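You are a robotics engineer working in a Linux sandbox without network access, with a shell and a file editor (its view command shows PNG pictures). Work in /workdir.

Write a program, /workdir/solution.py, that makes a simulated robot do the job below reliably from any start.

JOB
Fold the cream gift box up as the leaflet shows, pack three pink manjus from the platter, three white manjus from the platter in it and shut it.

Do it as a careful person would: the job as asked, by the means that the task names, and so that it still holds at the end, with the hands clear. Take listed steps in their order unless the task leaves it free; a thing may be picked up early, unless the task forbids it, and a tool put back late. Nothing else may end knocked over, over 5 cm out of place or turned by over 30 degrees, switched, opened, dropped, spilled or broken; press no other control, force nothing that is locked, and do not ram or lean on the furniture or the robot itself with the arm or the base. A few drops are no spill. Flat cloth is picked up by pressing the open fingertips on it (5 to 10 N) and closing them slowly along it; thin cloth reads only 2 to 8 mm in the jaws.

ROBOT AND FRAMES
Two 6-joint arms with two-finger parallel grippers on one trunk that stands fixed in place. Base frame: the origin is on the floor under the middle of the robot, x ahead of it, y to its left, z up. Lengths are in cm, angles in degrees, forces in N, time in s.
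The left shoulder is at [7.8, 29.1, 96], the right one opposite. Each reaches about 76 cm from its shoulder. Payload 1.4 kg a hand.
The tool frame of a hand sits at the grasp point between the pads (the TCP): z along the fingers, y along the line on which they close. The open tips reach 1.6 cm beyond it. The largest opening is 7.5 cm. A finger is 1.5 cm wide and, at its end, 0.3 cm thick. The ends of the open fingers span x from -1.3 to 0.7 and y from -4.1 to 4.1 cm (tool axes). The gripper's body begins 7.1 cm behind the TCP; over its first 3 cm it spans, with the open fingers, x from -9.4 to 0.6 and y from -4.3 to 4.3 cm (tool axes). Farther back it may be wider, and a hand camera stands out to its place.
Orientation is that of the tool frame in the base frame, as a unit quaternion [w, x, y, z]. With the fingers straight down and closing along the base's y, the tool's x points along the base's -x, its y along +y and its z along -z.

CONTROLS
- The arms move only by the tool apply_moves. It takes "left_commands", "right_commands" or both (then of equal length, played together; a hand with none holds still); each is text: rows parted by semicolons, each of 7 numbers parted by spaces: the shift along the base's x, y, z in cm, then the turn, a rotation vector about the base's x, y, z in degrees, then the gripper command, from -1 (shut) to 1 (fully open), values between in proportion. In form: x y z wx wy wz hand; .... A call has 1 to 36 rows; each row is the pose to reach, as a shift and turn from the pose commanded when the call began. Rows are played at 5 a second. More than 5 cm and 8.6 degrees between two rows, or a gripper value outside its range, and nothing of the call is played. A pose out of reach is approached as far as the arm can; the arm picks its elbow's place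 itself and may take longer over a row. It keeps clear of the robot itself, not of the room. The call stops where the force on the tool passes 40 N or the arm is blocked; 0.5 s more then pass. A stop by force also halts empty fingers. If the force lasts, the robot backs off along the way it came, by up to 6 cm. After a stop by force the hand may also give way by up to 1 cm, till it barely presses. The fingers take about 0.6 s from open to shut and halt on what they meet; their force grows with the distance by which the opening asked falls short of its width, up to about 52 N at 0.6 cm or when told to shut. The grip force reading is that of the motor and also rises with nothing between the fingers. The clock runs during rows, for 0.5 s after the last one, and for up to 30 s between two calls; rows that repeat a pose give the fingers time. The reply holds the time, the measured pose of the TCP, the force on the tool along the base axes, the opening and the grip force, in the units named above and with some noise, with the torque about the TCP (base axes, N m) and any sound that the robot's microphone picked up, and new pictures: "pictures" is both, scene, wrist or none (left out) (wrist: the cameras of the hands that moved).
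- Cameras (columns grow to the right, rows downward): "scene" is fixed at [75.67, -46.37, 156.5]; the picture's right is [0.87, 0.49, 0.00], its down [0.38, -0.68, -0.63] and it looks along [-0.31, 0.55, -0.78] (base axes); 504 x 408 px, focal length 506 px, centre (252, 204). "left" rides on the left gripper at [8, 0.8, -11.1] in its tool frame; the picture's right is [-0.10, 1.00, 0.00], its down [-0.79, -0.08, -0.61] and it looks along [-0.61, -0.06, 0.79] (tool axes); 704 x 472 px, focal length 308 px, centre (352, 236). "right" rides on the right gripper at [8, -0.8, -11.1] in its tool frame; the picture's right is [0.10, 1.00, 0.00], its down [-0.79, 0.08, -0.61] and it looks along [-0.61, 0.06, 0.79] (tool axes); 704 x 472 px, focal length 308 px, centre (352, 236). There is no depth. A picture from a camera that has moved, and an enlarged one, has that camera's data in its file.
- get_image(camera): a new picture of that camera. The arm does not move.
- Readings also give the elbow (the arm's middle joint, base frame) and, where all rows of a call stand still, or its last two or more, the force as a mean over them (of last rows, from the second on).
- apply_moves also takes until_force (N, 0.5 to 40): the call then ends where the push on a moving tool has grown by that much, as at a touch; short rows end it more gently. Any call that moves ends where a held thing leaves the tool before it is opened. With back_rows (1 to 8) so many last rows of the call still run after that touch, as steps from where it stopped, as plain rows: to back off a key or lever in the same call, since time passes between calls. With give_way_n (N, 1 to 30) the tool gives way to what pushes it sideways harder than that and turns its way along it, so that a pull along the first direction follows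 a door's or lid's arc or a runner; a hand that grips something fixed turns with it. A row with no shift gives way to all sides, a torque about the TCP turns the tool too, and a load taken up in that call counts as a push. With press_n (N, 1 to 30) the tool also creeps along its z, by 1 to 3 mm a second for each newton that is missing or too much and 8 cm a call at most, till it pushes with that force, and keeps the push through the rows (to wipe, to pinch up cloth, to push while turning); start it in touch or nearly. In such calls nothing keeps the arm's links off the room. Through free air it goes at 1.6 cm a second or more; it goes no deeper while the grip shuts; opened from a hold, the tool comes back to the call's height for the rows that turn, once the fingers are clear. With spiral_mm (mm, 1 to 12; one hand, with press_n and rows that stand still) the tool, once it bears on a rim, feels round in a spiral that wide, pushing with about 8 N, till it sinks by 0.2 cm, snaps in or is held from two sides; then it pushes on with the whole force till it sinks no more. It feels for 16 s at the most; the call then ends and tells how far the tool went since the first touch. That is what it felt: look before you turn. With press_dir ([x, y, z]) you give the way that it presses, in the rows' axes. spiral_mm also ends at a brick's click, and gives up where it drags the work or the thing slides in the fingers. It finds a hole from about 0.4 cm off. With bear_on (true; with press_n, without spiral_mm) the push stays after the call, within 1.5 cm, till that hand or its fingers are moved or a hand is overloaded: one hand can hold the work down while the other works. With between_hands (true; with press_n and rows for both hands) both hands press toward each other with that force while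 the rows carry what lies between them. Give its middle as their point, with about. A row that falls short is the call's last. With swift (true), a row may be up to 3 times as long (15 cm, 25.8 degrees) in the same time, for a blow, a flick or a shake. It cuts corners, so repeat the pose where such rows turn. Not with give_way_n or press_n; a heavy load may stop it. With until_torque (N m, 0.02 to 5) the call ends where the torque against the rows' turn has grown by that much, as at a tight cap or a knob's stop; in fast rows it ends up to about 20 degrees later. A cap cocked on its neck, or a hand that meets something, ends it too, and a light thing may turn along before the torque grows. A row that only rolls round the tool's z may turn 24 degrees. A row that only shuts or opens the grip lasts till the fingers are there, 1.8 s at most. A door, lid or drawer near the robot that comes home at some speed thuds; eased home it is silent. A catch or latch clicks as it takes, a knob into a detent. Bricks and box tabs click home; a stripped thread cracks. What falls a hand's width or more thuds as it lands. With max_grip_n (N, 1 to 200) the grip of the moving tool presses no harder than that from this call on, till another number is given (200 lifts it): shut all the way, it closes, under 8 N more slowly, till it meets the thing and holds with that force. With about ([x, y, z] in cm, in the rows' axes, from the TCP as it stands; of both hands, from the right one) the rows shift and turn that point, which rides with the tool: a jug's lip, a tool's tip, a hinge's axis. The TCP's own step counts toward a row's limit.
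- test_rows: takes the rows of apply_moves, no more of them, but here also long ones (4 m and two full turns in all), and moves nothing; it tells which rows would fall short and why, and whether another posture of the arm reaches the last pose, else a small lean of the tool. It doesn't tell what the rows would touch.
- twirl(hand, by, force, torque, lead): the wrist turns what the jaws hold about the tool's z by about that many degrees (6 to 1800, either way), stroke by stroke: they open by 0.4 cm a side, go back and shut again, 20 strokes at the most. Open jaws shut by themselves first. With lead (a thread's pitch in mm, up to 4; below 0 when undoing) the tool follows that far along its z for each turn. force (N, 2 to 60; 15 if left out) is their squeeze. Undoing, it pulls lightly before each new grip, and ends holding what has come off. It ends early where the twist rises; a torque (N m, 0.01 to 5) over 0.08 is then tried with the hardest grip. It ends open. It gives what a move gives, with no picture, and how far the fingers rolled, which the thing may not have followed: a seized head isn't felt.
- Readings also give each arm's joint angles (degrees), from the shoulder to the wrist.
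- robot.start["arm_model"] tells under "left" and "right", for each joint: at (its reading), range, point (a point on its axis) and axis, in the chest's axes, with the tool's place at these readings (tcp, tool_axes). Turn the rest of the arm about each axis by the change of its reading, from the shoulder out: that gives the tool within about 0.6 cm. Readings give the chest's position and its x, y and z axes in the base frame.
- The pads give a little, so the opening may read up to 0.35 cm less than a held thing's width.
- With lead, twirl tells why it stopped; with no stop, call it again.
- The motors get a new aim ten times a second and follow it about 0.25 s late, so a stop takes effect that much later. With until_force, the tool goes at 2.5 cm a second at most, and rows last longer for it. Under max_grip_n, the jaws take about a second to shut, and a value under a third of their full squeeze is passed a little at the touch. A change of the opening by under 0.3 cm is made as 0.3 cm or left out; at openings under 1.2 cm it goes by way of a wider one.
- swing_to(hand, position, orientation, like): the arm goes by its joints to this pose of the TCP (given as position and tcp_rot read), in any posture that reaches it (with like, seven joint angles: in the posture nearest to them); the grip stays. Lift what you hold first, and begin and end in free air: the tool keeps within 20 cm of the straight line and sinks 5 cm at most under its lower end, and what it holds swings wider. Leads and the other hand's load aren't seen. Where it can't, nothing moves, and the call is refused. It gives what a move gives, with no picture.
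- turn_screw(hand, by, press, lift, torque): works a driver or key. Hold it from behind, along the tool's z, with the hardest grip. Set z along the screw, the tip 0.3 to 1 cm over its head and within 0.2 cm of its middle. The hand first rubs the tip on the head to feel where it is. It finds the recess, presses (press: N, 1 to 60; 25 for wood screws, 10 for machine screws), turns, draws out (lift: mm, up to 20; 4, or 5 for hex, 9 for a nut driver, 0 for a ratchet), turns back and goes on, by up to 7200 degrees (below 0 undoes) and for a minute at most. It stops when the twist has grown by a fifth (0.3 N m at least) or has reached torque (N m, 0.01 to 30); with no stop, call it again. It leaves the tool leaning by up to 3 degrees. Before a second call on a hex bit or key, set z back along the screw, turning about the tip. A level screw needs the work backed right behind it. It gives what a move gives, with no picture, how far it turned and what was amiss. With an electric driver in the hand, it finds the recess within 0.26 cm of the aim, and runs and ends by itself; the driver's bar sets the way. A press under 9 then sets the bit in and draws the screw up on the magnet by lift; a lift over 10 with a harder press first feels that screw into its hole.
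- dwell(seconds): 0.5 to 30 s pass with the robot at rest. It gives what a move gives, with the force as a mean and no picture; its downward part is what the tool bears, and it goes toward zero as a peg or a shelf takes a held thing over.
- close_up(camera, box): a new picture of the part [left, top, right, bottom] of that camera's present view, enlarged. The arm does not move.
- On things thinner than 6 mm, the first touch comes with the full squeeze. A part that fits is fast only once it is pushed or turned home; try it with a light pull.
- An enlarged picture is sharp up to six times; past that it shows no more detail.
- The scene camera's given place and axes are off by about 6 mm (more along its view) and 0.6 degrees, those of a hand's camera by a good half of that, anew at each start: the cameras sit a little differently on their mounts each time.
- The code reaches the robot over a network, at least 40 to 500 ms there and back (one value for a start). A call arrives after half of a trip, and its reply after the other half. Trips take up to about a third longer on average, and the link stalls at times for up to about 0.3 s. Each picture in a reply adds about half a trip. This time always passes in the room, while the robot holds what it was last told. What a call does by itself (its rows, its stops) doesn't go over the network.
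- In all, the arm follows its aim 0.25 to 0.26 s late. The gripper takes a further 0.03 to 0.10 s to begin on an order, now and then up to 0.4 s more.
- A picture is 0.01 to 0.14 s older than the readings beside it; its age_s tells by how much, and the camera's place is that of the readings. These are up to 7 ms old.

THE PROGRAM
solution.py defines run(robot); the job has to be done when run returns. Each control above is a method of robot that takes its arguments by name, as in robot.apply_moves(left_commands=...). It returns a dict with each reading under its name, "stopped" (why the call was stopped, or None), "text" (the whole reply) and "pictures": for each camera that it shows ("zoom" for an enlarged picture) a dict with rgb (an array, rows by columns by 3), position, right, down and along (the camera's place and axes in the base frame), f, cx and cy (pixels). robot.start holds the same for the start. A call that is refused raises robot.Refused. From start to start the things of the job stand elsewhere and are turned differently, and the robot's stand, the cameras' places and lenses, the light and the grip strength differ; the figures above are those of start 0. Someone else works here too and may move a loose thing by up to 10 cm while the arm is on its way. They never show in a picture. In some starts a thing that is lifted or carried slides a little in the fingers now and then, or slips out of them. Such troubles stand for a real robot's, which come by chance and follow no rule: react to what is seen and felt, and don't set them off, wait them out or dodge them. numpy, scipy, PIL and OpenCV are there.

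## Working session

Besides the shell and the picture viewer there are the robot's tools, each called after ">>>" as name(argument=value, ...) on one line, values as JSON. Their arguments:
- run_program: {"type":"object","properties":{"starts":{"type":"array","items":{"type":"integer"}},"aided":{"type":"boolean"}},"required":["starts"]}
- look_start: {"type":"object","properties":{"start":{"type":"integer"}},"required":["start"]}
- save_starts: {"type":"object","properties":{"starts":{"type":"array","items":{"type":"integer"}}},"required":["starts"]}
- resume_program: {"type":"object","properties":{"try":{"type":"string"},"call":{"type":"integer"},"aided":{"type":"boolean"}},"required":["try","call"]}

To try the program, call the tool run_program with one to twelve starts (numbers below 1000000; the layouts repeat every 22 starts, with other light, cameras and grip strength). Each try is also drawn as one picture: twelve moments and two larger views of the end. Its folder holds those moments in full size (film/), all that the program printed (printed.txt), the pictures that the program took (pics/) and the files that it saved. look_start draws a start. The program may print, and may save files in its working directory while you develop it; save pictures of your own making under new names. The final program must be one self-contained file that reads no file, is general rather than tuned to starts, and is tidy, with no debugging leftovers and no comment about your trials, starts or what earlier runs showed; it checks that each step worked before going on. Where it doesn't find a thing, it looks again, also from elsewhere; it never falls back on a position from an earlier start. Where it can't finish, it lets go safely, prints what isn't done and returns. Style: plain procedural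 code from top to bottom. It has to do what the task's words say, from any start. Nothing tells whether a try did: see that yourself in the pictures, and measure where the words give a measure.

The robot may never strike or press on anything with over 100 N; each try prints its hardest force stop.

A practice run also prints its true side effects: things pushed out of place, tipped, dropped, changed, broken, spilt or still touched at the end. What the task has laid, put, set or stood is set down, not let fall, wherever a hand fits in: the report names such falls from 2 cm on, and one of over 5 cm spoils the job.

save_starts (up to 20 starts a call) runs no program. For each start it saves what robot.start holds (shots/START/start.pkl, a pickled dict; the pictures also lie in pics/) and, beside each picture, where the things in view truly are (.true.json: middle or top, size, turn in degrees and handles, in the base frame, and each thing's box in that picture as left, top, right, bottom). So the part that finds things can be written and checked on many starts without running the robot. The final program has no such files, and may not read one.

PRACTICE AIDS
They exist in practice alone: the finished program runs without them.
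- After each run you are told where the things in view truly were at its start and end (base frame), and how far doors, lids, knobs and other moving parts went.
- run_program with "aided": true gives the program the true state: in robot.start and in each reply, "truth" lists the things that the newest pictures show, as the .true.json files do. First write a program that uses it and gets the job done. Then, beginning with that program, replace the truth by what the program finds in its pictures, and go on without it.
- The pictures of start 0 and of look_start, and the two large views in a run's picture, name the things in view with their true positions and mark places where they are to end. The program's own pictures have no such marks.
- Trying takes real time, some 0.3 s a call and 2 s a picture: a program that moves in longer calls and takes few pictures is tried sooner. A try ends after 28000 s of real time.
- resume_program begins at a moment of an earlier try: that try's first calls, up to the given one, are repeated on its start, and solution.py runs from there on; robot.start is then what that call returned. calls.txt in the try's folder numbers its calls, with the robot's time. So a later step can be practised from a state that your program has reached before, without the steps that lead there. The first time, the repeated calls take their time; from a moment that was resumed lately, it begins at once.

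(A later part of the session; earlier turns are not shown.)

```bash
cd /workdir; wc -l src/*.py; cat src/5_fold.py
```

```text
   325 src/1_core.py
    87 src/2_box.py
   302 src/3_room.py
   635 src/4_see.py
   504 src/5_fold.py
   361 src/6_pack.py
  2214 total


# ---------------------------------------------------------------- holding the box and working on it

def persist(what, done, step, creases, place=None, tries=5):
    """Repeat a step, each time a little differently, until a look at the box shows that it has worked."""
    for attempt in range(tries + 1):
        if done():
            return
        if attempt == tries:
            raise Trouble('could not ' + what)
        if place:
            S['attempt'] = attempt
            place()
        S['attempt'] = attempt
        try:
            step()
        except Trouble as trouble:
            print('Trying to %s: %s' % (what, trouble))
            withdraw()
        S['attempt'] = 0
        look(*creases)


def angle(name):
    return S['angle'].get(name, 0.0)


def finger(R, toward, point, gap, push, **state):
    """A waypoint that puts the tip of one finger, the one that lies in the direction given, at a point."""
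    return way(point - np.sign(R[:, 1] @ toward) * gap / 2 * R[:, 1], R, gap, push, **state)


def holds(spots, path, force, states=()):
    """Ways for a hand to press the card down at one of the spots while the path is played."""
    strongest = max((w['push'] * [1, 1, 0] for w in path if w['push'] is not None), key=np.linalg.norm)
    states = [w['angle'] for w, v in zip(path, path[1:] + [way()]) if w['angle'] != v['angle']] + list(states)
    moments = [way(push=np.zeros(3), **state) for state in states] + [way(push=-0.7 * strongest)]

    def helpers(h):
        options = []
        for (x, y, extra), pitch, side in product(spots, (-15, 0, 15, 25, 35, 45), range(-30, 31, 15)):
            p = W(x, y, 0.3)
            load = force * (max(0, pitch - 15) / 150 * radial(h, p) - UP)
            for roll in range(-90, 91, 45):
                R = tool(h, p, pitch, side, roll)
                cost = extra + abs(pitch) / 60 + max(0, pitch - 25) / 15 + abs(side) / 40 + abs(roll) / 300
                path = [dict(w, p=p, R=R, gap=0.0, push=load + w['push']) for w in moments] + [way(p - 2.5 * R[:, 2], R, 0.0)]
                options.append((cost, h, path, ('table',)))
        return options
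    return helpers


def in_line(a, b):
    """The cost of holding beside the line of the working hand's push."""
    w = max((w for w in a['path'] if w['push'] is not None), key=lambda w: np.linalg.norm(w['push'][:2]))
    return abs(cross(w['p'] - b['path'][0]['p'], w['push'])[2]) / 22


def take_places(options, spots, what, force, extra=in_line, states=()):
    """Choose a path, set the other hand lightly on the box and go to the path's beginning."""
    a, b = choose_pair(options, holds(spots, options[0][2], force, states), what, extra)
    h, w = b['hand'], b['path'][0]
    travel(h, w['p'] - 2.5 * w['R'][:, 2], w['R'], 0.0, confirm_box)
    S['holder'] = h
    move(speed=0.7, **{h: [way(w['p'] + 0.4 * UP), way(w['p'], push=6 * unit(w['push']))]})
    if pose(h)[0][2] > TABLE + 1.5:
        raise Trouble('the holding hand has met something')
    travel(a['hand'], *[a['path'][0][key] for key in ('p', 'R', 'gap')])
    return a, b


def work(a, b, path, speed=1.0, hold=0, **options):
    """Play a path while the other hand presses and takes up most of the sideways force."""
    load = b['path'][0]['push']
    counter = [way(push=None if w['push'] is None else load - 0.7 * w['push'] * [1, 1, 0]) for w in path]
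    for left in range(4, 0, -1):
        try:
            move(speed=speed, hold=hold, options=options, **{a['hand']: path, b['hand']: counter})
            break
        except Slip:
            show('slip')  #D
            if left == 1 or len(path) > 1:
                raise
    if np.linalg.norm(miss(a['hand'])) > 3:
        raise Trouble('the %s hand is held up' % a['hand'])


def trimmed(a, b, w):
    """Go to a waypoint, adding to the push what the hand's error shows to be missing."""
    h = a['hand']
    for _ in range(5):
        work(a, b, [dict(w, push=w['push'] + a.setdefault('trim', np.zeros(3)))], 0.6)
        T, O, P, A = chain(h, S['aim'][h])
        J = np.radians(cross(A, T + O @ TIP - P))
        trim = a['trim'] + 0.7 * np.linalg.solve(0.573 * J.T @ (GIVE[:, None] * J), miss(h))
        a['trim'] = trim * min(1, 8 / max(np.linalg.norm(trim), 1e-6))
        if np.linalg.norm(miss(h)) < 0.45:
            break


def back_off(a, b, path):
    """Let the panel spring back along the given waypoints, and lift the hand."""
    path = [dict(w, push=np.zeros(3)) for w in path]
    work(a, b, path + [way(path[-1]['p'] + 3.5 * UP)])


def release(h):
    p, R = aim(h)
    move(speed=1.0, **{h: [way(push=np.zeros(3)), way(p - 2.5 * R[:, 2])]})
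    S['holder'] = None


def leave(a, b):
    release(b['hand'])
    park(a['hand'], b['hand'])


# ---------------------------------------------------------------- moving the box

def side_grips():
    """Ways to take the box by a standing side."""
    options = []
    for h, (name, sx), y, camera, lean in product(HANDS, (('ls', -1), ('rs', 1)), (-4, 0, 3, 5.5), (-1, 1), (0, 0.3, 0.6)):
        if angle(name) > 60:
            R = leaning((0, lean, -1), (0, camera, 0))
            p = on_panel(name, sx * 13.2, y)[0]
            path = [way(p - 4 * R[:, 2], R, 4.0), way(p, R, 4.0), way(p, R, 0.0)]
            options.append((abs(y - 3) / 10 + 2 * lean, h, path, (name,)))
    return options


def base_presses():
    """Ways to drag the box with both open fingertips on its base."""
    options = []
    for h, x, y, pitch, roll in product(HANDS, (-4, 0, 4), (-3, 3), (0, 15, 30, 45), (0, -45, 45)):
        if not (pitch and roll):
            p = W(x, y, 0.3)
            R = tool(h, p, pitch, 0, roll)
            path = [way(p - 3 * R[:, 2], R, 7.0), way(p + 0.4 * UP, R, 7.0), way(p, R, 7.0, -9 * UP)]
            options.append((3 + pitch / 40 + abs(x) / 10 + (y < 0) / 2, h, path, ('table',)))
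    return options


def carry(goal):
    """Slide the box to another place and bearing. Fingertips on its base slip, and take it only part of the way."""
    def at_goal(path):
        return [dict(w, p=goal[0] + spin @ (w['p'] - now[0]), R=spin @ w['R']) for w in path[::-1]]

    now, found = S['box'], []
    spin = goal[1] @ now[1].T
    for cost, h, path, touch in side_grips() + base_presses():
        S['box'] = goal
        room = rate(h, at_goal(path), touch)[0]
        S['box'] = now
        if room > 0:
            found.append((cost + max(0, 1.5 - room), h, path, touch))
    a = choose(found, 'move the box')
    h, path, end = a['hand'], a['path'], at_goal(a['path'])
    travel(h, path[0]['p'], path[0]['R'], path[0]['gap'], confirm_box)
    move(speed=1.0, hold=3, options=dict(max_grip_n=200), **{h: path[1:]})
    if end[0]['gap']:
        lead = end[0]['push'] + 4 * unit(end[0]['p'] - path[-1]['p'])
        move(speed=1.0, spin=3, hold=1, **{h: [way(push=lead), dict(end[0], push=lead)]}); show('dragged', [h])  #S
        place_box((0.6 * goal[0] + 0.4 * now[0], turn(0.3 * rotvec(spin)) @ now[1]))
    else:
        move(speed=1.0, spin=3, hold=1, **{h: dict(end[0], p=end[0]['p'] + 0.2 * UP)}); show('moved', [h])  #S
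        place_box(goal)
    move(speed=1.0, **{h: [dict(end[1], push=np.zeros(3)), way(), way(), end[2]]})
    park(h)


def beside_platter(box, shift=0):
    """The room on the table between the box at a place and the platter, were that shifted."""
    corners, (centre, axes, half) = corners_of(box), S['things']['platter']
    outline = np.concatenate(np.linspace(corners, np.roll(corners, -1, 0), 12))
    return box_distance(((outline - centre - shift) @ axes)[:, :2], half[:2]).min()


def work_place(u, v, on_table=9.0, aside=1.3):
    """The box at its bearing and as near to the given place as the other things and the table's edge allow."""
    v, farthest = max(v, S['front'] + on_table), S['back'] - corners_of((np.zeros(3), np.eye(3)))[:, 1].max()
    for left, back in sorted(product(np.arange(0, 16, 0.25), (0, 0.75, 1.5)), key=lambda d: d[0] + d[1] / 2):
        box = BEARING @ [u - left, min(v + back, farthest), TABLE], BEARING
        if beside_platter(box) > aside:
            break
    return box


def bring(*place):
    """Get the box to a work place; where the work has failed twice, set it there more exactly."""
    def there():
        off = np.linalg.norm(S['box'][0] - work_place(*place)[0]), abs(rotvec(S['box'][1] @ BEARING.T)[2])
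        return max(off[0] / 1.5, off[1] / 4) < next(limits, 1.0)

    limits = iter([0.4] * (S['attempt'] == 2))
    persist('move the box', there, lambda: carry(work_place(*place)), ())


# ---------------------------------------------------------------- folding

def brush(name, x, y, outward, states, camera, tilt, lift, squeeze, follow=0.0, lean=0.0):
    """Waypoints that raise a flat panel by the grip of one pad on its edge."""
    edge, P0 = on_panel(name, x, y)
    out = P0 @ [*outward, 0]
    along = cross(UP, out)
    R0 = frame(-UP - 0.07 * out + tilt * along, camera * along)
    path = [finger(R0, out, edge + d * out + (z - 0.15) * UP, 6.5, -down * UP - inward * out)
            for d, z, down, inward in ((1.2, 2.5, 0, 0), (1.1, 0.5, 0, 0), (0.9, 0, 2.5, 0), (0, 0, 2.5, squeeze))]
    for i, state in enumerate(states):
        edge, P = on_panel(name, x, y, **state)
        R = turn(follow * rotvec(P @ P0.T)) @ turn(lean * i / len(states) * along) @ R0
        push = P @ [-squeeze * outward[0], -squeeze * outward[1], lift * min(1, (i + 1) / 3)]
        path.append(finger(R, out, edge - 0.15 * P[:, 2], 6.5, push, **state))
    return path + [way(path[-1]['p'] + 1.5 * out, R, 6.5, np.zeros(3), **state)]


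def scoop(name, x, y, outward, states, forces, squeeze, camera, tilt, deep=1.5, gap=3.8):
    """Waypoints that push a raised panel over: with a pad behind its edge, past the upright with the tip on its face."""
    out, path = V(*outward, 0), []
    along = cross(UP, out)
    for state, force in zip(states, forces):
        edge, P = on_panel(name, x, y, **state)
        r, t = P @ [*outward, 0], P[:, 2]
        slope = np.degrees(np.arctan2(r @ UP, r @ out))
        lean = np.interp(slope, [35, 90], [0.2, 0.07])
        depth = np.interp(slope, [30, 70], [deep - 0.55, deep])
        point = edge - 0.15 * t - depth * (unit(UP + lean * out) if slope < 90 else r)
        point[2] = max(point[2], TABLE)
        push = force * t - np.interp(slope, [25, 70], [squeeze, 0]) * r
        R = frame(-UP - lean * out + tilt * along, camera * along)
        path.append(finger(R, out, point, np.interp(slope, [25, 75], [6.5, gap]), push, **state))
    first = path[0]
    low = -1.5 * UP * (first['p'][2] < TABLE + 0.8)
    before = dict(first, p=first['p'] + 1.2 * out, push=low)
    above = dict(before, p=before['p'] + (deep + 2) * UP, push=np.zeros(3))
    return [above, before, dict(first, push=first['push'] * [1, 1, 0] + low)] + path


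# Points on a panel's edge, its outward direction, places to hold the card, and the force that its crease takes.
FOLDS = {'ls': ([(-15.2, y) for y in range(-6, 7, 2)], (-1, 0), list(product((3, 6), (-5, -2.5, 0, 2.5, 5))), 3.8),
         'rs': ([(15.2, y) for y in range(-6, 7, 2)], (1, 0), list(product((-3, -6), (-5, -2.5, 0, 2.5, 5))), 3.8),
         'llw': ([(-13.95, y) for y in (19, 21, 23)], (-1, 0), list(product((2, 4.5, 7), (15.5, 17.5, 19.5))), 4.8),
         'rlw': ([(13.95, y) for y in (19, 21, 23)], (1, 0), list(product((-2, -4.5, -7), (15.5, 17.5, 19.5))), 4.8),
         'lf': ([(x, 31.35) for x in (-6, -3, 0, 3, 6)], (0, 1), list(product((-6, -3, 0, 3, 6), (17.5, 19))), 4.5)}


def fold_up(name, last):
    """Raise a side, a wing or the flap from the table and bend it to the given angle."""
    points, outward, spots, force = FOLDS[name]
    now, side = angle(name), name in ('ls', 'rs')
    first = max(now, 10)
    angles = np.linspace(first, last, max(4, int(last - first) // 9))
    forces = force * np.interp(angles, [first, first + 13, max(100, first + 14), 162], [0.2, 0.8, 0.9, 1.6])
    if side:
        forces = forces + np.interp(angles, [128, 145], [0, 2.5]) if last > 100 else np.ones(len(angles))
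    lift = force * (1, 1.15, 0.9, 1.3)[S['attempt'] % 4]
    touch = ('table', name) + (name[0] + 'fe', name[0] + 'be') * side
    options = []
    for h, point, camera, tilt in product(HANDS, points, (-1, 1), (0, -0.1, 0.1, -0.2, 0.2)):
        path = scoop(name, *point, outward, [{name: a} for a in angles], forces, 1.4 * force, camera, tilt)
        if now < 6:
            states = [{name: a} for a in range(5, 36, 5)]
            path = brush(name, *point, outward, states, camera, tilt, lift, 2.1 * max(lift, 4.5)) + path[1:]
        options.append((abs(tilt) * 10 + side * (abs(point[1]) / 12 + (SIDE[h] == outward[0])), h, path, touch))
    a, b = take_places(options, [(x, y, 0) for x, y in spots], 'fold the ' + TITLES[name], 19.0 + 3 * (S['attempt'] > 0))
    path = a['path']
    if now < 6:
        work(a, b, path[1:11], 0.7, 12); show('up', [a['hand']])  #S
        work(a, b, path[11:12])
        path = path[11:]
    work(a, b, path[1:3], 0.5)
    work(a, b, path[3:], hold=1); show('over', [a['hand']])  #S
    if last > 100:
        call('dwell', seconds=8)
    back_off(a, b, path[-2:len(path) * 4 // 9:-1])
    S['angle'][name] = 0.66 * (last - 10) if last > 100 else 85
    leave(a, b)


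def fold_ear(name, last):
    """Pinch an ear from above, so far out that the fingers clear the side, and turn it round its upright crease."""
    sx, sy, wall = (1 if name[0] == 'r' else -1), (1 if name[1] == 'b' else -1), name[0] + 's'
    strokes, options = ([(0, last), (0, 105)] if angle(name) < 40 else [(0, last), (14, last)]), []
    leans = [(lean, lean) for lean in np.arange(-4, 5) * 0.15] + [(0.6, 0.3), (0.8, 0.4)]
    for h, camera, lean, upright, (ahead, end) in product(HANDS, (-1, 1), leans, (84, 87, 90), strokes):
        slant = np.arctan(lean[1]) + 0.74 * (camera == sy)
        out, path = np.clip(10.6 + 2.3 * np.tan(slant), 11, 12.6), []
        for a, s in zip(np.linspace(angle(name), end, 11), [min(angle(wall), upright)] + [upright] * 10):
            point = on_panel(name, sx * 12.9, sy * out, **{name: a, wall: s})[0]
            P = on_panel(name, 0, 0, **{name: max(a, angle(name) + ahead), wall: upright})[1]
            R = P @ frame([-sx, sy * np.interp(a, [20, 150], lean), 0], [0, camera, 0])
            path.append(way(point, R, 0.0, np.zeros(3), **{name: a, wall: s}))
        sprung = min(path, key=lambda w: abs(w['angle'][name] - 0.62 * end))
        before, after = [[dict(w, p=w['p'] - back * w['R'][:, 2], gap=3.0) for back in (4, 0)] for w in (path[0], sprung)]
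        cost = 2 * abs(lean[0]) + np.ptp(lean) + (upright - 84) / 8 + ahead / 20 + (3 if end < last else 9 * max(0, slant - 0.55))
        options.append((cost, h, before + path + after[::-1], (name, wall)))
    spots = [(-sx * x, -sy * y, max(0, abs(y) - 5) / 15) for x in (0, 5.5) for y in (-10.5, -4.5, 0, 4.5, 10.5)]
    spots += [(x, 17, 0.9) for x in (-6, 0, 6)]
    a, b = take_places(options, spots, 'fold the ' + TITLES[name], 12.0, lambda a, b: 0.0)
    path = a['path']
    work(a, b, path[1:2])
    work(a, b, path[2:3], hold=5, max_grip_n=25); show('pinch', [a['hand']])  #S
    work(a, b, path[3:-2], hold=1); show('over', [a['hand']])  #S
    call('dwell', seconds=7)
    work(a, b, [w for w in path[-3:1:-1] if w['angle'][name] >= path[-1]['angle'][name]]); show('back', [a['hand']])  #S
    work(a, b, path[-2:-1], hold=3)
    work(a, b, path[-1:], max_grip_n=200)
    S['angle'].update(path[-1]['angle'])
    leave(a, b)


def set_crease(name, fold, last, least, most, place):
    """Fold a panel, further each time, until it stays at the least angle."""
    tried = []

    def step():
        short = least + 3 - angle(name) if tried and angle(name) > least - 14 else 0
        tried.append(min(most, (tried or [last])[-1] + short / 0.66))
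        fold(name, tried[-1])

    persist('fold the ' + TITLES[name], lambda: angle(name) >= least, step, (name,), place)


def lift_front():
    """Raise the front strip a little by its side edge."""
    states = [dict(fw=a, wt=0.15 * a, iw=0.15 * a) for a in (1, 2.5, 5, 8, 12, 16, 20, 24, 28, 32)]
    options = []
    for h, sx, camera, follow in product(HANDS, (-1, 1), (-1, 1), (0, 0.3, 0.6)):
        path = brush('iw', sx * 9.72, -15.5, (sx, 0), states, camera, 0, 1.5, 9.0, follow, 10)
        path.append(dict(path[-1], p=path[-1]['p'] + 3 * UP))
        options.append(((SIDE[h] == sx) + 1 - follow, h, path, ('table', 'iw', 'wt', 'fw')))
    a, b = take_places(options, list(product((-4, -2, 0, 2, 4), (-6.5, -5, -3), [0])), 'lift the front', 23.0)
    work(a, b, a['path'][1:-2], 0.7); show('up', [a['hand']])  #S
    call('dwell', seconds=4)
    work(a, b, a['path'][-2:])
    S['angle']['fw'] = 12
    leave(a, b)


def raise_front():
    """Raise the front wall, and crease the wall top by turning the pinched inner wall against it."""
    angles, total = np.linspace(angle('fw'), 78, 9), angle('wt') + angle('iw')
    states = [strip_at(a, total + np.interp(a, [angles[0], angles[0] + 30], [0, 12])) for a in angles]
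    options = []
    for h, x, camera, tilt, low in product(HANDS, (-2.5, 0, 2.5), (-1, 1), (0, -0.15, 0.15), (8, 16, 26)):
        path = scoop('iw', x, -18.22, (0, -1), states, [1.7] * 9, 2.0, camera, tilt, 2.0, 6.5)
        G = frame([tilt, 1, 0], [camera, 0, 0])
        for fw, bend, force in [(76, 14, 0), (76, 14, 0), (60, 35, 4), (43, 58, 5), (low + 8, 80, 6), (low, 92, 6), (30, 60, 0)]:
            state = strip_at(fw, bend)
            point, P = on_panel('iw', x, -15.2, **state)
            push = on_panel('fw', 0, 0, **state)[1] @ [0, -force, -0.8 * force]
            path.append(way(point, P @ G, 3.0 * (len(path) == 12), push, **state))
        path += [dict(path[-1], gap=4.0), dict(path[-1], p=path[-1]['p'] - 4.5 * path[-1]['R'][:, 2], gap=4.0)]
        options.append((abs(x) / 12 + abs(tilt) * 5 + abs(low - 16) / 30, h, path, ('table', 'iw', 'wt', 'fw')))
    spots = [(x, y, max(0, y) / 5) for x in (-6, -3, 0, 3, 6) for y in (-1, 1.5, 4)]
    a, b = take_places(options, spots, 'raise the front', 18.0)
    h, path = a['hand'], a['path']
    work(a, b, path[1:12]); show('over', [h])  #S
    work(a, b, path[12:13], 0.7)
    work(a, b, path[13:14], 3.0, 4, max_grip_n=200); show('pinch', [h])  #S
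    work(a, b, path[14:18], hold=1); show('bent', [h])  #S
    call('dwell', seconds=7)
    for w in path[18:]:
        work(a, b, [w], hold=2)
    S['angle'].update(strip_at(26, 55))
    leave(a, b)


# The front wall's angle, the total bend of the wall top and the downward push, on the way over the ears and to the pinch.
ROLL = [(80, 88, 3), (84, 103, 4), (87, 118, 6), (89, 131, 8)]
CLOSE = [(90, 141, 11), (90, 148, 14), (90, 155, 17)]
LOCKED = dict(fw=90, wt=80, iw=100, rs=90, ls=90, rfe=90, lfe=90)


def roll_paths():
    """Ways to push the front strip over the ears with one finger, to pinch it, and to tip the hand till its palm lies on it."""
    inward, options = V(0, 1, 0), []
    fw, total = angle('fw'), angle('wt') + angle('iw')
    states = [(fw - 12, total, 0)] + [(fw + f * max(0, 74 - fw), total + 12 * f, 2 * f) for f in np.linspace(0, 1, 4)]
    states += [s for s in ROLL if s[1] > min(total + 15, 125)] + CLOSE
    for h, camera, tilt, lean in product(HANDS, (-1, 1), (0, 0.15, -0.15), (0.1, 0.2)):
        x, path = 3.8 * camera, []
        for fw, total, force in states:
            R = leaning((tilt * camera, lean * np.interp(total, [100, 150], [1, 0]), -1), (camera, 0, 0))
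            state = strip_at(fw, total)
            point, P = on_panel('iw', x, -17.3, **state)
            point = point - 0.15 * P[:, 2] - np.interp(fw + total, [50, 85, 97, 163, 180], [1.1, 0.55, 0.3, 0.22, 0]) * inward
            wall = on_panel('fw', x, -12.75, **state)[0] - 0.15 * inward
            span = abs((point - wall) @ R[:, 1]) + np.interp(fw + total, [187, 205, 220], [1.7, 0.7, 0.2])
            push = force * P[:, 2] * ([1, 1, 1] if force < 2.5 else UP) if force < 10 else -force * UP
            path.append(finger(R, inward, point, min(span, 7.5) * (fw + total > 110), push, **state))
        shut = [way(W(x, -7.25, 2.3), R, 0.0, np.zeros(3), **strip_at(90, 180))
                for R in (R, leaning((0.53 * camera, 0, -1), (camera, 0, 0)))]
        path = [dict(path[0], p=path[0]['p'] + 3 * UP)] + path + shut
        options.append((abs(tilt) * 5 + (0.2 - lean) * 3, h, path, ('iw', 'wt', 'fw', 'rfe', 'lfe', 'base', 'palm')))
    return options


def press_home(h, most, lever):
    """Bear on the wall top with the palm, harder by steps, tipping the hand on so that the fingers take none of the load."""
    q = S['aim'][h]
    for force in np.linspace(10, most, 4):
        T, O = true_chain(h, led(h, q, -force * UP, PALM))[:2]
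        spin = turn(lever * O[:, 1])
        move(speed=1.4, hold=4, **{h: way(T + O @ PALM + spin @ O @ (TIP - PALM), spin @ O)}); show('down', [h])  #S
        if S['clicks'] >= 2:
            return


def roll_front():
    """Roll the front strip over the ears, pinch it and press it down till its tabs click into the base."""
    spots = [(x, y, max(0, y - 2) / 5) for x in (-6, -3, 0, 3, 6) for y in (2, 4, 5.5)]
    swing = [strip_at(93, total) for total in range(60, 130, 10)]
    a, b = take_places(roll_paths(), spots, 'roll the front', 16.0, lambda a, b: 0.0, swing)
    h, (*path, upright, tipped), S['clicks'] = a['hand'], a['path'], 0
    work(a, b, path[1:6]); show('raised', [h])  #S
    for w in path[6:-3]:
        trimmed(a, b, w); show('roll %d' % sum(w['angle'].values()), [h])  #S
    for w in path[-3:]:
        if pose(h)[0][2] > TABLE + 2.85:
            work(a, b, [dict(w, gap=0.0)], 0.6, 1, max_grip_n=12); show('close', [h])  #S
    for grip, force, lever in ((10, 29, 8), (10, 32, 10), (10, 32, 14), (16, 35, 14), (6, 35, 10), (10, 35, 18)):
        with suppress(Stop):
            work(a, b, [dict(upright, push=-6 * UP)], hold=4, max_grip_n=200); show('pinch', [h])  #S
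        pinched = S['reply'][h + '_finger_gap'] < 1.15
        if pinched and pose(h)[0][2] < TABLE + 3.2:
            with suppress(Stop):
                probe(a, b, upright, tipped)  #D
                work(a, b, [tipped], hold=1, max_grip_n=grip); show('tipped', [h])  #S  #S
                press_home(h, force, lever)
            if S['clicks'] >= 2:
                break
            work(a, b, [tipped]); show('relaxed', [h])  #S
        with suppress(Stop):
            sink = np.clip(2 - 3 * miss(h)[2], 0, 7) if pinched else 15
            work(a, b, [dict(upright, push=-sink * UP)], hold=3, max_grip_n=5); show('seat', [h])  #S
    else:
        work(a, b, [dict(upright, gap=7.5)], hold=5)
        raise Trouble('the tabs do not click')
    S['angle'].update(LOCKED)
    withdraw()


def tilt_tray(last):
    """Crease the back wall by tipping the tray over it while the lid lies on the table."""
    states = [dict(base=a, bw=a) for a in np.linspace(0, last, 6)]
    options = []
    for h, sx, y, lean, flip in product(HANDS, (-1, 1), (-3, 0, 3), (0, 0.2, 0.4, 0.6, 0.8), (-1, 1)):
        name, toward = 'ls' if sx < 0 else 'rs', unit([-sx, lean, 0])
        G = frame(toward, flip * cross(UP, toward))
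        places = [on_panel(name, sx * 12.6, y, **state) for state in states]
        path = [way(p, P @ G, 0.0, -3 * UP * (i > 0), **states[i]) for i, (p, P) in enumerate(places)]
        opened = [dict(path[0], p=path[0]['p'] - back * path[0]['R'][:, 2], gap=4.0) for back in (5, 0)]
        options.append((abs(y) / 6 + abs(lean - 0.4), h, opened + path, (name,)))
    a = choose(options, 'crease the back wall')
    h, path = a['hand'], a['path']
    travel(h, path[0]['p'], path[0]['R'], 4.0, confirm_box)
    move(speed=1.0, hold=3, options=dict(max_grip_n=200), **{h: path[1:3]})
    move(speed=1.0, spin=3, **{h: path[3:]})
    call('dwell', seconds=6)
    move(speed=1.0, spin=3, hold=1, **{h: path[-2:1:-1]})
    move(speed=1.0, **{h: [path[1], way(), way(), path[0]]})
    S['angle']['bw'] = 0.42 * last
    park(h)


def raise_a_side():
    """Raise a side where the blank lies, so that there is something to carry it by; drag a far blank nearer first."""
    far = S['attempt'] < 3 and max(from_shoulder(h, S['box'][0]) for h in HANDS) > 58.5
    for name in () if far else ('rs', 'ls') if S['attempt'] == 4 else ('ls', 'rs'):
        with suppress(NoRoom):
            return fold_up(name, 147)
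    carry(work_place(17, 36, 9, 2))


def fold_tray():
    """Steps 2 to 6 of the leaflet: the sides, the ears and the double front wall."""
    def straighten():
        bring(22, 39, 9 if angle('fw') > 6 else 16)
        for name in tops:
            persist('straighten the ' + TITLES[name], lambda: angle(name) > min(tops[name] - 4, 80),
                    lambda: fold_up(name, 94), (name,), tries=3)

    tops = {}
    persist('raise a side', lambda: max(angle('ls'), angle('rs')) > 60, raise_a_side, ('ls', 'rs'), tries=7)
    for name in ('ls', 'rs'):
        set_crease(name, fold_up, 147, 78, 152, lambda: bring(17, 36, 9, 3))
        tops[name] = angle(name)
    for name, last in (('lbe', 154), ('rbe', 154), ('rfe', 150)):
        set_crease(name, fold_ear, last, 84, 166, lambda: bring(16.5, 35.5))
    set_crease('lfe', fold_ear, 150, 84, 166, lambda: bring(22, 39, 16))
    persist('raise the front wall', lambda: angle('fw') > 12 and angle('wt') + angle('iw') > 30,
            lambda: raise_front() if angle('fw') > 6 else lift_front(), ('fw', 'wt'), straighten)
    persist('lock the front wall', lambda: angle('fw') > (72 if S['clicks'] >= 2 else 84), roll_front, ('fw', 'wt', 'iw'), straighten)
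    S['angle'].update(LOCKED)
    S['fixed'] = set(LOCKED)


def fold_lid():
    """Steps 7 and 8 of the leaflet: the back wall, the wings and the tuck flap."""
    for name, *angles in (('lf', 113, 58, 120), ('rlw', 151, 88, 164), ('llw', 151, 88, 164)):
        set_crease(name, fold_up, *angles, lambda: bring(9.5, 26, 2.5))
    persist('raise the back wall', lambda: angle('bw') > 15, lambda: tilt_tray(60), ('bw',), lambda: bring(20, 32))
```

```bash
cd /workdir; cat src/1_core.py
```

```text
"""Fold a mailer gift box from its flat blank, pack six manjus in it and shut it.

Lengths are in cm, angles in degrees and forces in N. The box frame has its origin on the table
under the middle of the base panel, with x to the box's right and y from its front to its lid.
"""
import re
from contextlib import suppress
from functools import lru_cache
from itertools import product

import numpy as np
import cv2
from scipy.ndimage import map_coordinates
from scipy.optimize import least_squares
from scipy.spatial.distance import cdist
from scipy.spatial.transform import Rotation

HANDS = ('left', 'right')
OTHER = {'left': 'right', 'right': 'left'}
SIDE = {'left': 1, 'right': -1}
TABLE = 72.0
JOINTS = [0, 1, 3, 4, 5, 6]
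CHEST = np.array([0.0, 0.0, 96.0])
LAG = np.array([0.33, 0.8, 0.45, 0.35, 0.45, 0.3])
GIVE = np.degrees(1 / np.array([80.0, 80.0, 80.0, 10.0, 10.0, 10.0]))
MASSES = np.triu(np.ones((6, 6)))[:, 1:] * [0.137, 0.098, 0.044, 0.039, 0.088]
MASS_PLACES = (np.eye(6)[1:] + np.eye(6)[[2, 3, 3, 4, 5]]) / 2
TIP = np.array([0.0, 0.0, 1.6])
PALM = np.array([-9.0, 0.0, -7.1])
UP = np.array([0.0, 0.0, 1.0])
SKEW = np.cross(np.eye(3), np.eye(3)[:, None]).reshape(3, 9)
BEARING = np.array([[1, 1, 0], [-1, 1, 0], [0, 0, 2 ** 0.5]]) / 2 ** 0.5  # the box's axes when both arms reach it best
S = {}  # all that is known of the robot and the things on the table


class Trouble(Exception):
    """A step that could not be done."""


class NoRoom(Trouble):
    """The arms cannot get at the work where it lies."""


class Stop(Trouble):
    """The robot has ended a move before its last row."""


class Slip(Stop):
    """What lay between the fingers has left them."""


# ---------------------------------------------------------------- geometry

def unit(v):
    v = np.array(v, float)
    return v / np.sqrt(dot(v, v))[..., None]


def dot(a, b):
    return (a * b).sum(-1)


def cross(a, b):
    return apply(skew(a), b)


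def skew(v):
    return (v @ SKEW).reshape(*v.shape[:-1], 3, 3)


def apply(R, v):
    return (R @ np.asarray(v, float)[..., None])[..., 0]


def turn(v):
    """Rotation matrices of rotation vectors in degrees."""
    v = np.radians(v)
    K, a = skew(v), np.sqrt(dot(v, v) + 1e-16)[..., None, None]
    return np.eye(3) + np.sin(a) / a * K + 2 * (np.sin(a / 2) / a) ** 2 * K @ K


def rotvec(R):
    v = np.array([R[2, 1] - R[1, 2], R[0, 2] - R[2, 0], R[1, 0] - R[0, 1]]) / 2
    sine, cosine = np.sqrt(v @ v), (R[0, 0] + R[1, 1] + R[2, 2] - 1) / 2
    if cosine < -0.9:
        return np.degrees(Rotation.from_matrix(R).as_rotvec())
    return np.degrees(v * np.arctan2(sine, cosine) / max(sine, 1e-15))


def frame(z, x):
    """Tool axes from the fingers' direction and a hint for its x axis."""
    z = unit(z)
    x = unit(x - z * dot(z, x)[..., None])
    return np.stack([x, cross(z, x), z + 0 * x], -1)


# ---------------------------------------------------------------- arm model

def chain(h, q):
    """Nominal TCP, tool axes, joint points and joint axes at one or many sets of angles."""
    m = S['arm'][h]
    R = turn(m['axis'] * (q - m['at'])[..., None])
    for j in range(1, 6):
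        R[..., j, :, :] = R[..., j - 1, :, :] @ R[..., j, :, :]
    links = apply(R, np.diff(m['point'], axis=0, append=[m['tcp']]))
    ends = CHEST + m['point'][0] + np.cumsum(links, -2)
    return ends[..., 5, :], R[..., 5, :, :] @ m['axes'], ends - links, apply(R, m['axis'])


def gravity_torques(O, P, A):
    centres = MASS_PLACES @ P
    centres[..., 4, :] += 4 * O[..., 2]
    return cross(A, MASSES @ centres - MASSES.sum(1)[:, None] * P)[..., 2] * -1


def true_chain(h, q, cal=None):
    """As chain, with the joint offsets, the sag and the mounting found by calibration."""
    c = S['cal'][h] if cal is None else cal
    T, O, P, A = chain(h, q + c[0:6] + c[6:12] * gravity_torques(*chain(h, q)[1:]))
    R, pivot = turn(c[12:15]), np.array([40.0, 15.0, 72.0])
    shift = pivot + c[15:18] - R @ pivot
    return (T + O @ c[18:21]) @ R.T + shift, R @ O, P @ R.T + shift, A @ R.T


def solve(h, p, R, q, model=true_chain, rounds=40):
    """Joint angles for a TCP pose, and how far they fall short of it."""
    lo, hi = S['arm'][h]['range']
    for _ in range(rounds):
        T, O, P, A = model(h, q)
        e = np.r_[p - T, 20 * np.radians(rotvec(R @ O.T))]
        if np.abs(e).max() < 0.005:
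            break
        J = np.r_[cross(A, T - P).T, 20 * A.T]
        d = np.degrees(np.linalg.solve(J.T @ J + 0.3 * np.eye(6), J.T @ e))
        q = np.clip(q + d * min(1, 25 / np.abs(d).max()), lo + 1.5, hi - 1.5)
    return q, np.abs(e).max()


def joints(h):
    """Measured joint angles, with the play of the first joint taken off."""
    q = np.array(S['reply'][h + '_joint angles'])[JOINTS]
    q[0] -= 0.16 * np.tanh((S['sent'][h][0] - q[0]) / 0.1)
    return q


def pose(h):
    """Where the middle between the fingertips truly is, and the tool's axes."""
    T, O = true_chain(h, joints(h))[:2]
    return T + O @ TIP, O


# ---------------------------------------------------------------- motion

def begin(robot):
    S.update(robot=robot, reply=robot.start, arm={}, cal={}, mount={}, sent={}, command={}, aim={}, grip={},
             lag={}, push={}, things={}, manjus=[], angle={}, attempt=0, clicks=0, slack=1.2, holder=None,
             pushed=np.zeros(3), unsure=set(), fixed=set(), dice=np.random.default_rng(1))
    for h in HANDS:
        m = robot.start['arm_model'][h]
        part = {k: np.array(m[k], float)[JOINTS] for k in ('at', 'point', 'axis', 'range')}
        S['arm'][h] = dict(at=part['at'], point=part['point'], axis=unit(part['axis']),
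                           range=part['range'].T, tcp=np.array(m['tcp']),
                           axes=Rotation.from_matrix(np.array(m['tool_axes']).T).as_matrix())
        S['cal'][h] = CAL_MEAN.copy()
        S['grip'][h] = 7.5
        restart(h)


def restart(h, measured=None):
    """Take the measured pose as the commanded one, as the robot does at a stop."""
    S['sent'][h] = np.array(S['reply'][h + '_joint angles'])[JOINTS] if measured is None else measured
    S['command'][h] = chain(h, S['sent'][h])[:2]
    S['aim'][h] = S['sent'][h].copy()
    S['lag'][h], S['push'][h] = np.zeros(6), np.zeros(3)


def reset_command(h):
    """A stop leaves the commanded pose known only roughly; in free air, tell the robot what it is to be."""
    if h in S['unsure'] or np.linalg.norm(miss(h)) > 1.5:
        S['unsure'].discard(h)
        print('   off', h, miss(h))  #D
        p, R = S['command'][h]
        call('swing_to', hand=h, position=p.tolist(), orientation=np.roll(Rotation.from_matrix(R).as_quat(), 1).tolist(),
             like=list(S['reply'][h + '_joint angles']))
        print('   reset', h, miss(h))  #D


def call(name, **arguments):
    try:
        reply = getattr(S['robot'], name)(**arguments)
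    except S['robot'].Refused as refusal:
        raise Trouble('%s was refused: %s' % (name, refusal))
    if 'left_position' in reply:
        S['reply'] = reply
    S['clicks'] += sum(heard.count('click') for heard in re.findall(r'heard.*', reply['text']))
    return reply


def aim(h):
    """The fingertip pose that the hand was last sent to."""
    T, O = true_chain(h, S['aim'][h])[:2]
    return T + O @ TIP, O


def way(p=None, R=None, gap=None, push=None, **angle):
    """A waypoint: fingertip place, tool axes, opening and a force to exert. None keeps the last."""
    return dict(p=None if p is None else np.array(p, float), R=R, gap=gap, push=push, angle=angle)


def plan(paths, speed=3.0, spin=6.0):
    """Rows of joint angles, opening and force that lead through the waypoints of each hand."""
    rows = {h: [] for h in paths}
    last = {h: (*aim(h), S['grip'][h], S['push'][h], S['aim'][h]) for h in paths}
    for i in range(max(len(v) for v in paths.values())):
        goal, n = {}, 1
        for h, path in paths.items():
            w = path[i] if i < len(path) else way()
            goal[h] = [old if w[k] is None else w[k] for k, old in zip(('p', 'R', 'gap', 'push'), last[h])]
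            n = max(n, np.linalg.norm(goal[h][0] - last[h][0]) / speed,
                    np.linalg.norm(rotvec(goal[h][1] @ last[h][1].T)) / spin,
                    np.linalg.norm(np.subtract(goal[h][3], last[h][3])) / 2.0)
        n = int(np.ceil(n - 1e-3))
        for h in paths:
            p0, R0, gap0, push0, q = last[h]
            p1, R1, gap1, push1 = goal[h]
            for f in np.arange(1, n + 1) / n:
                R = turn(f * rotvec(R1 @ R0.T)) @ R0
                q, short = solve(h, p0 + f * (p1 - p0) - R @ TIP, R, q)
                if short > S['slack']:
                    raise Trouble('the %s hand cannot reach %s' % (h, np.round(p1, 1)))
                rows[h].append((q, gap0 + f * (gap1 - gap0), push0 + f * (np.array(push1) - push0)))
            last[h] = (p1, R1, gap1, np.array(push1, float), q)
    return rows


def led(h, q, push, point=TIP):
    """The joint angles to ask for so that the soft joints, at q, exert a force with a point of the hand."""
    T, O, P, A = chain(h, q)
    lo, hi = S['arm'][h]['range']
    torque = apply(cross(A, (T + O @ point)[..., None, :] - P), push) / 100
    return np.clip(q + torque * (GIVE + S['cal'][h][6:12]), lo + 1.1, hi - 1.1)


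def asked(rows):
    """What to ask for in each row: the joints are led by their friction and force, in steps that a row allows."""
    last = {h: {key: S[key][h] for key in ('aim', 'lag', 'command')} for h in rows}
    for row in zip(*rows.values()):
        goal = {}
        for h, (q, gap, push) in zip(rows, row):
            lag = np.clip(last[h]['lag'] + 4 * (q - last[h]['aim']), -LAG, LAG)
            sent = led(h, q, push) + lag
            goal[h] = dict(sent=sent, aim=q, lag=lag, grip=gap, push=push, command=chain(h, sent)[:2])
        steps = {h: between(last[h]['command'], goal[h]['command']) for h in rows}
        n = int(max(max(np.linalg.norm(shift) / 4.8, np.linalg.norm(spin) / 8.3) for shift, spin in steps.values())) + 1
        for f in np.arange(1, n + 1) / n:
            yield {h: dict(goal[h], command=(last[h]['command'][0] + f * shift, turn(f * spin) @ last[h]['command'][1]))
                   for h, (shift, spin) in steps.items()}
        last = goal


def between(start, end):
    """The shift and the turn from one pose to another."""
    return end[0] - start[0], rotvec(end[1] @ start[1].T)


def play(rows, hold=0, **options):
    """Send planned rows, and keep track of what the robot takes as commanded."""
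    waiting = list(asked({h: r + r[-1:] * hold for h, r in rows.items()}))
    while waiting:
        batch, commands = waiting[:36], {}
        for h in rows:
            lines = [np.r_[(*between(S['command'][h], row[h]['command']), np.clip(row[h]['grip'] / 3.75 - 1, -1, 1))] for row in batch]
            commands[h + '_commands'] = '; '.join(' '.join('%.3f' % v for v in line) for line in lines)
        lagging = {h: np.array(S['reply'][h + '_joint angles'])[JOINTS] - S['aim'][h] for h in rows}
        aims = [dict(S['aim'])] * 3 + [{h: row[h]['aim'] for h in rows} for row in batch]
        reply = call('apply_moves', pictures='none', **commands, **options)
        short = re.search(r'out of reach[^:]*: rows? (\d+).*?short by ([\d.]+) cm and ([\d.]+)', reply['text'])
        slip = re.search(r'row (\d+).*held thing left', reply['stopped'] or '')
        played = int((slip or short).group(1)) if slip or short else len(batch)
        for h in rows:
            for key, value in batch[played - 1][h].items():
                S[key][h] = value
        for h in HANDS if reply['stopped'] else ():
            restart(h, aims[played][h] + lagging[h] if slip and h in rows else None)
        S['unsure'].update(HANDS if reply['stopped'] else rows if short else ())
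        if slip:
            raise Slip('what was held has left the fingers')
        if reply['stopped'] or (short and float(short.group(2)) + float(short.group(3)) / 5 > S['slack']):
            raise Stop('the move ended early: %s' % (reply['stopped'] or 'out of reach'))
        waiting = waiting[played:]


def move(speed=3.0, spin=6.0, hold=0, options=None, **paths):
    """Lead one hand or both through waypoints, at so many cm and degrees a row."""
    paths = {h: w if isinstance(w, list) else [w] for h, w in paths.items()}
    if paths:
        play(plan(paths, speed, spin), hold, **(options or {}))


def miss(h):
    """How far the fingertips are from where they were sent."""
    return aim(h)[0] - pose(h)[0]


def settle(h, within=0.25):
    """Take out what friction has left of a free hand's error."""
    p, R = aim(h)
    for _ in range(3):
        error = p - pose(h)[0]
        if np.linalg.norm(error) < within or np.linalg.norm(error) > 1.5:
            return
        move(hold=1, **{h: way(aim(h)[0] + 0.7 * error, R)})


# ---------------------------------------------------------------- calibration
# joint offsets, sag per N m, base turn and shift, tool shift, camera turn and shift
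CAL_MEAN = np.r_[np.zeros(6), 0, 0.05, 0.03, 0.52, 0.6, 0, 0, -0.9, 0, 0, 0, 0.3, np.zeros(9)]
CAL_SPREAD = np.r_[1, 1, 1, 1.5, 1.5, 4, 1e-3, 0.02, 0.04, 0.1, 0.3, 1e-3, [0.6] * 3, [0.8] * 3, [0.1] * 3, [0.35] * 3, [0.35] * 3]


def camera_pose(h, q, cal=None):
    c = S['cal'][h] if cal is None else cal
    T, O = true_chain(h, q, c)[:2]
    R, t = S['mount'][h]
    return O @ turn(c[21:24]) @ R, T + O @ (t + c[24:27])
```

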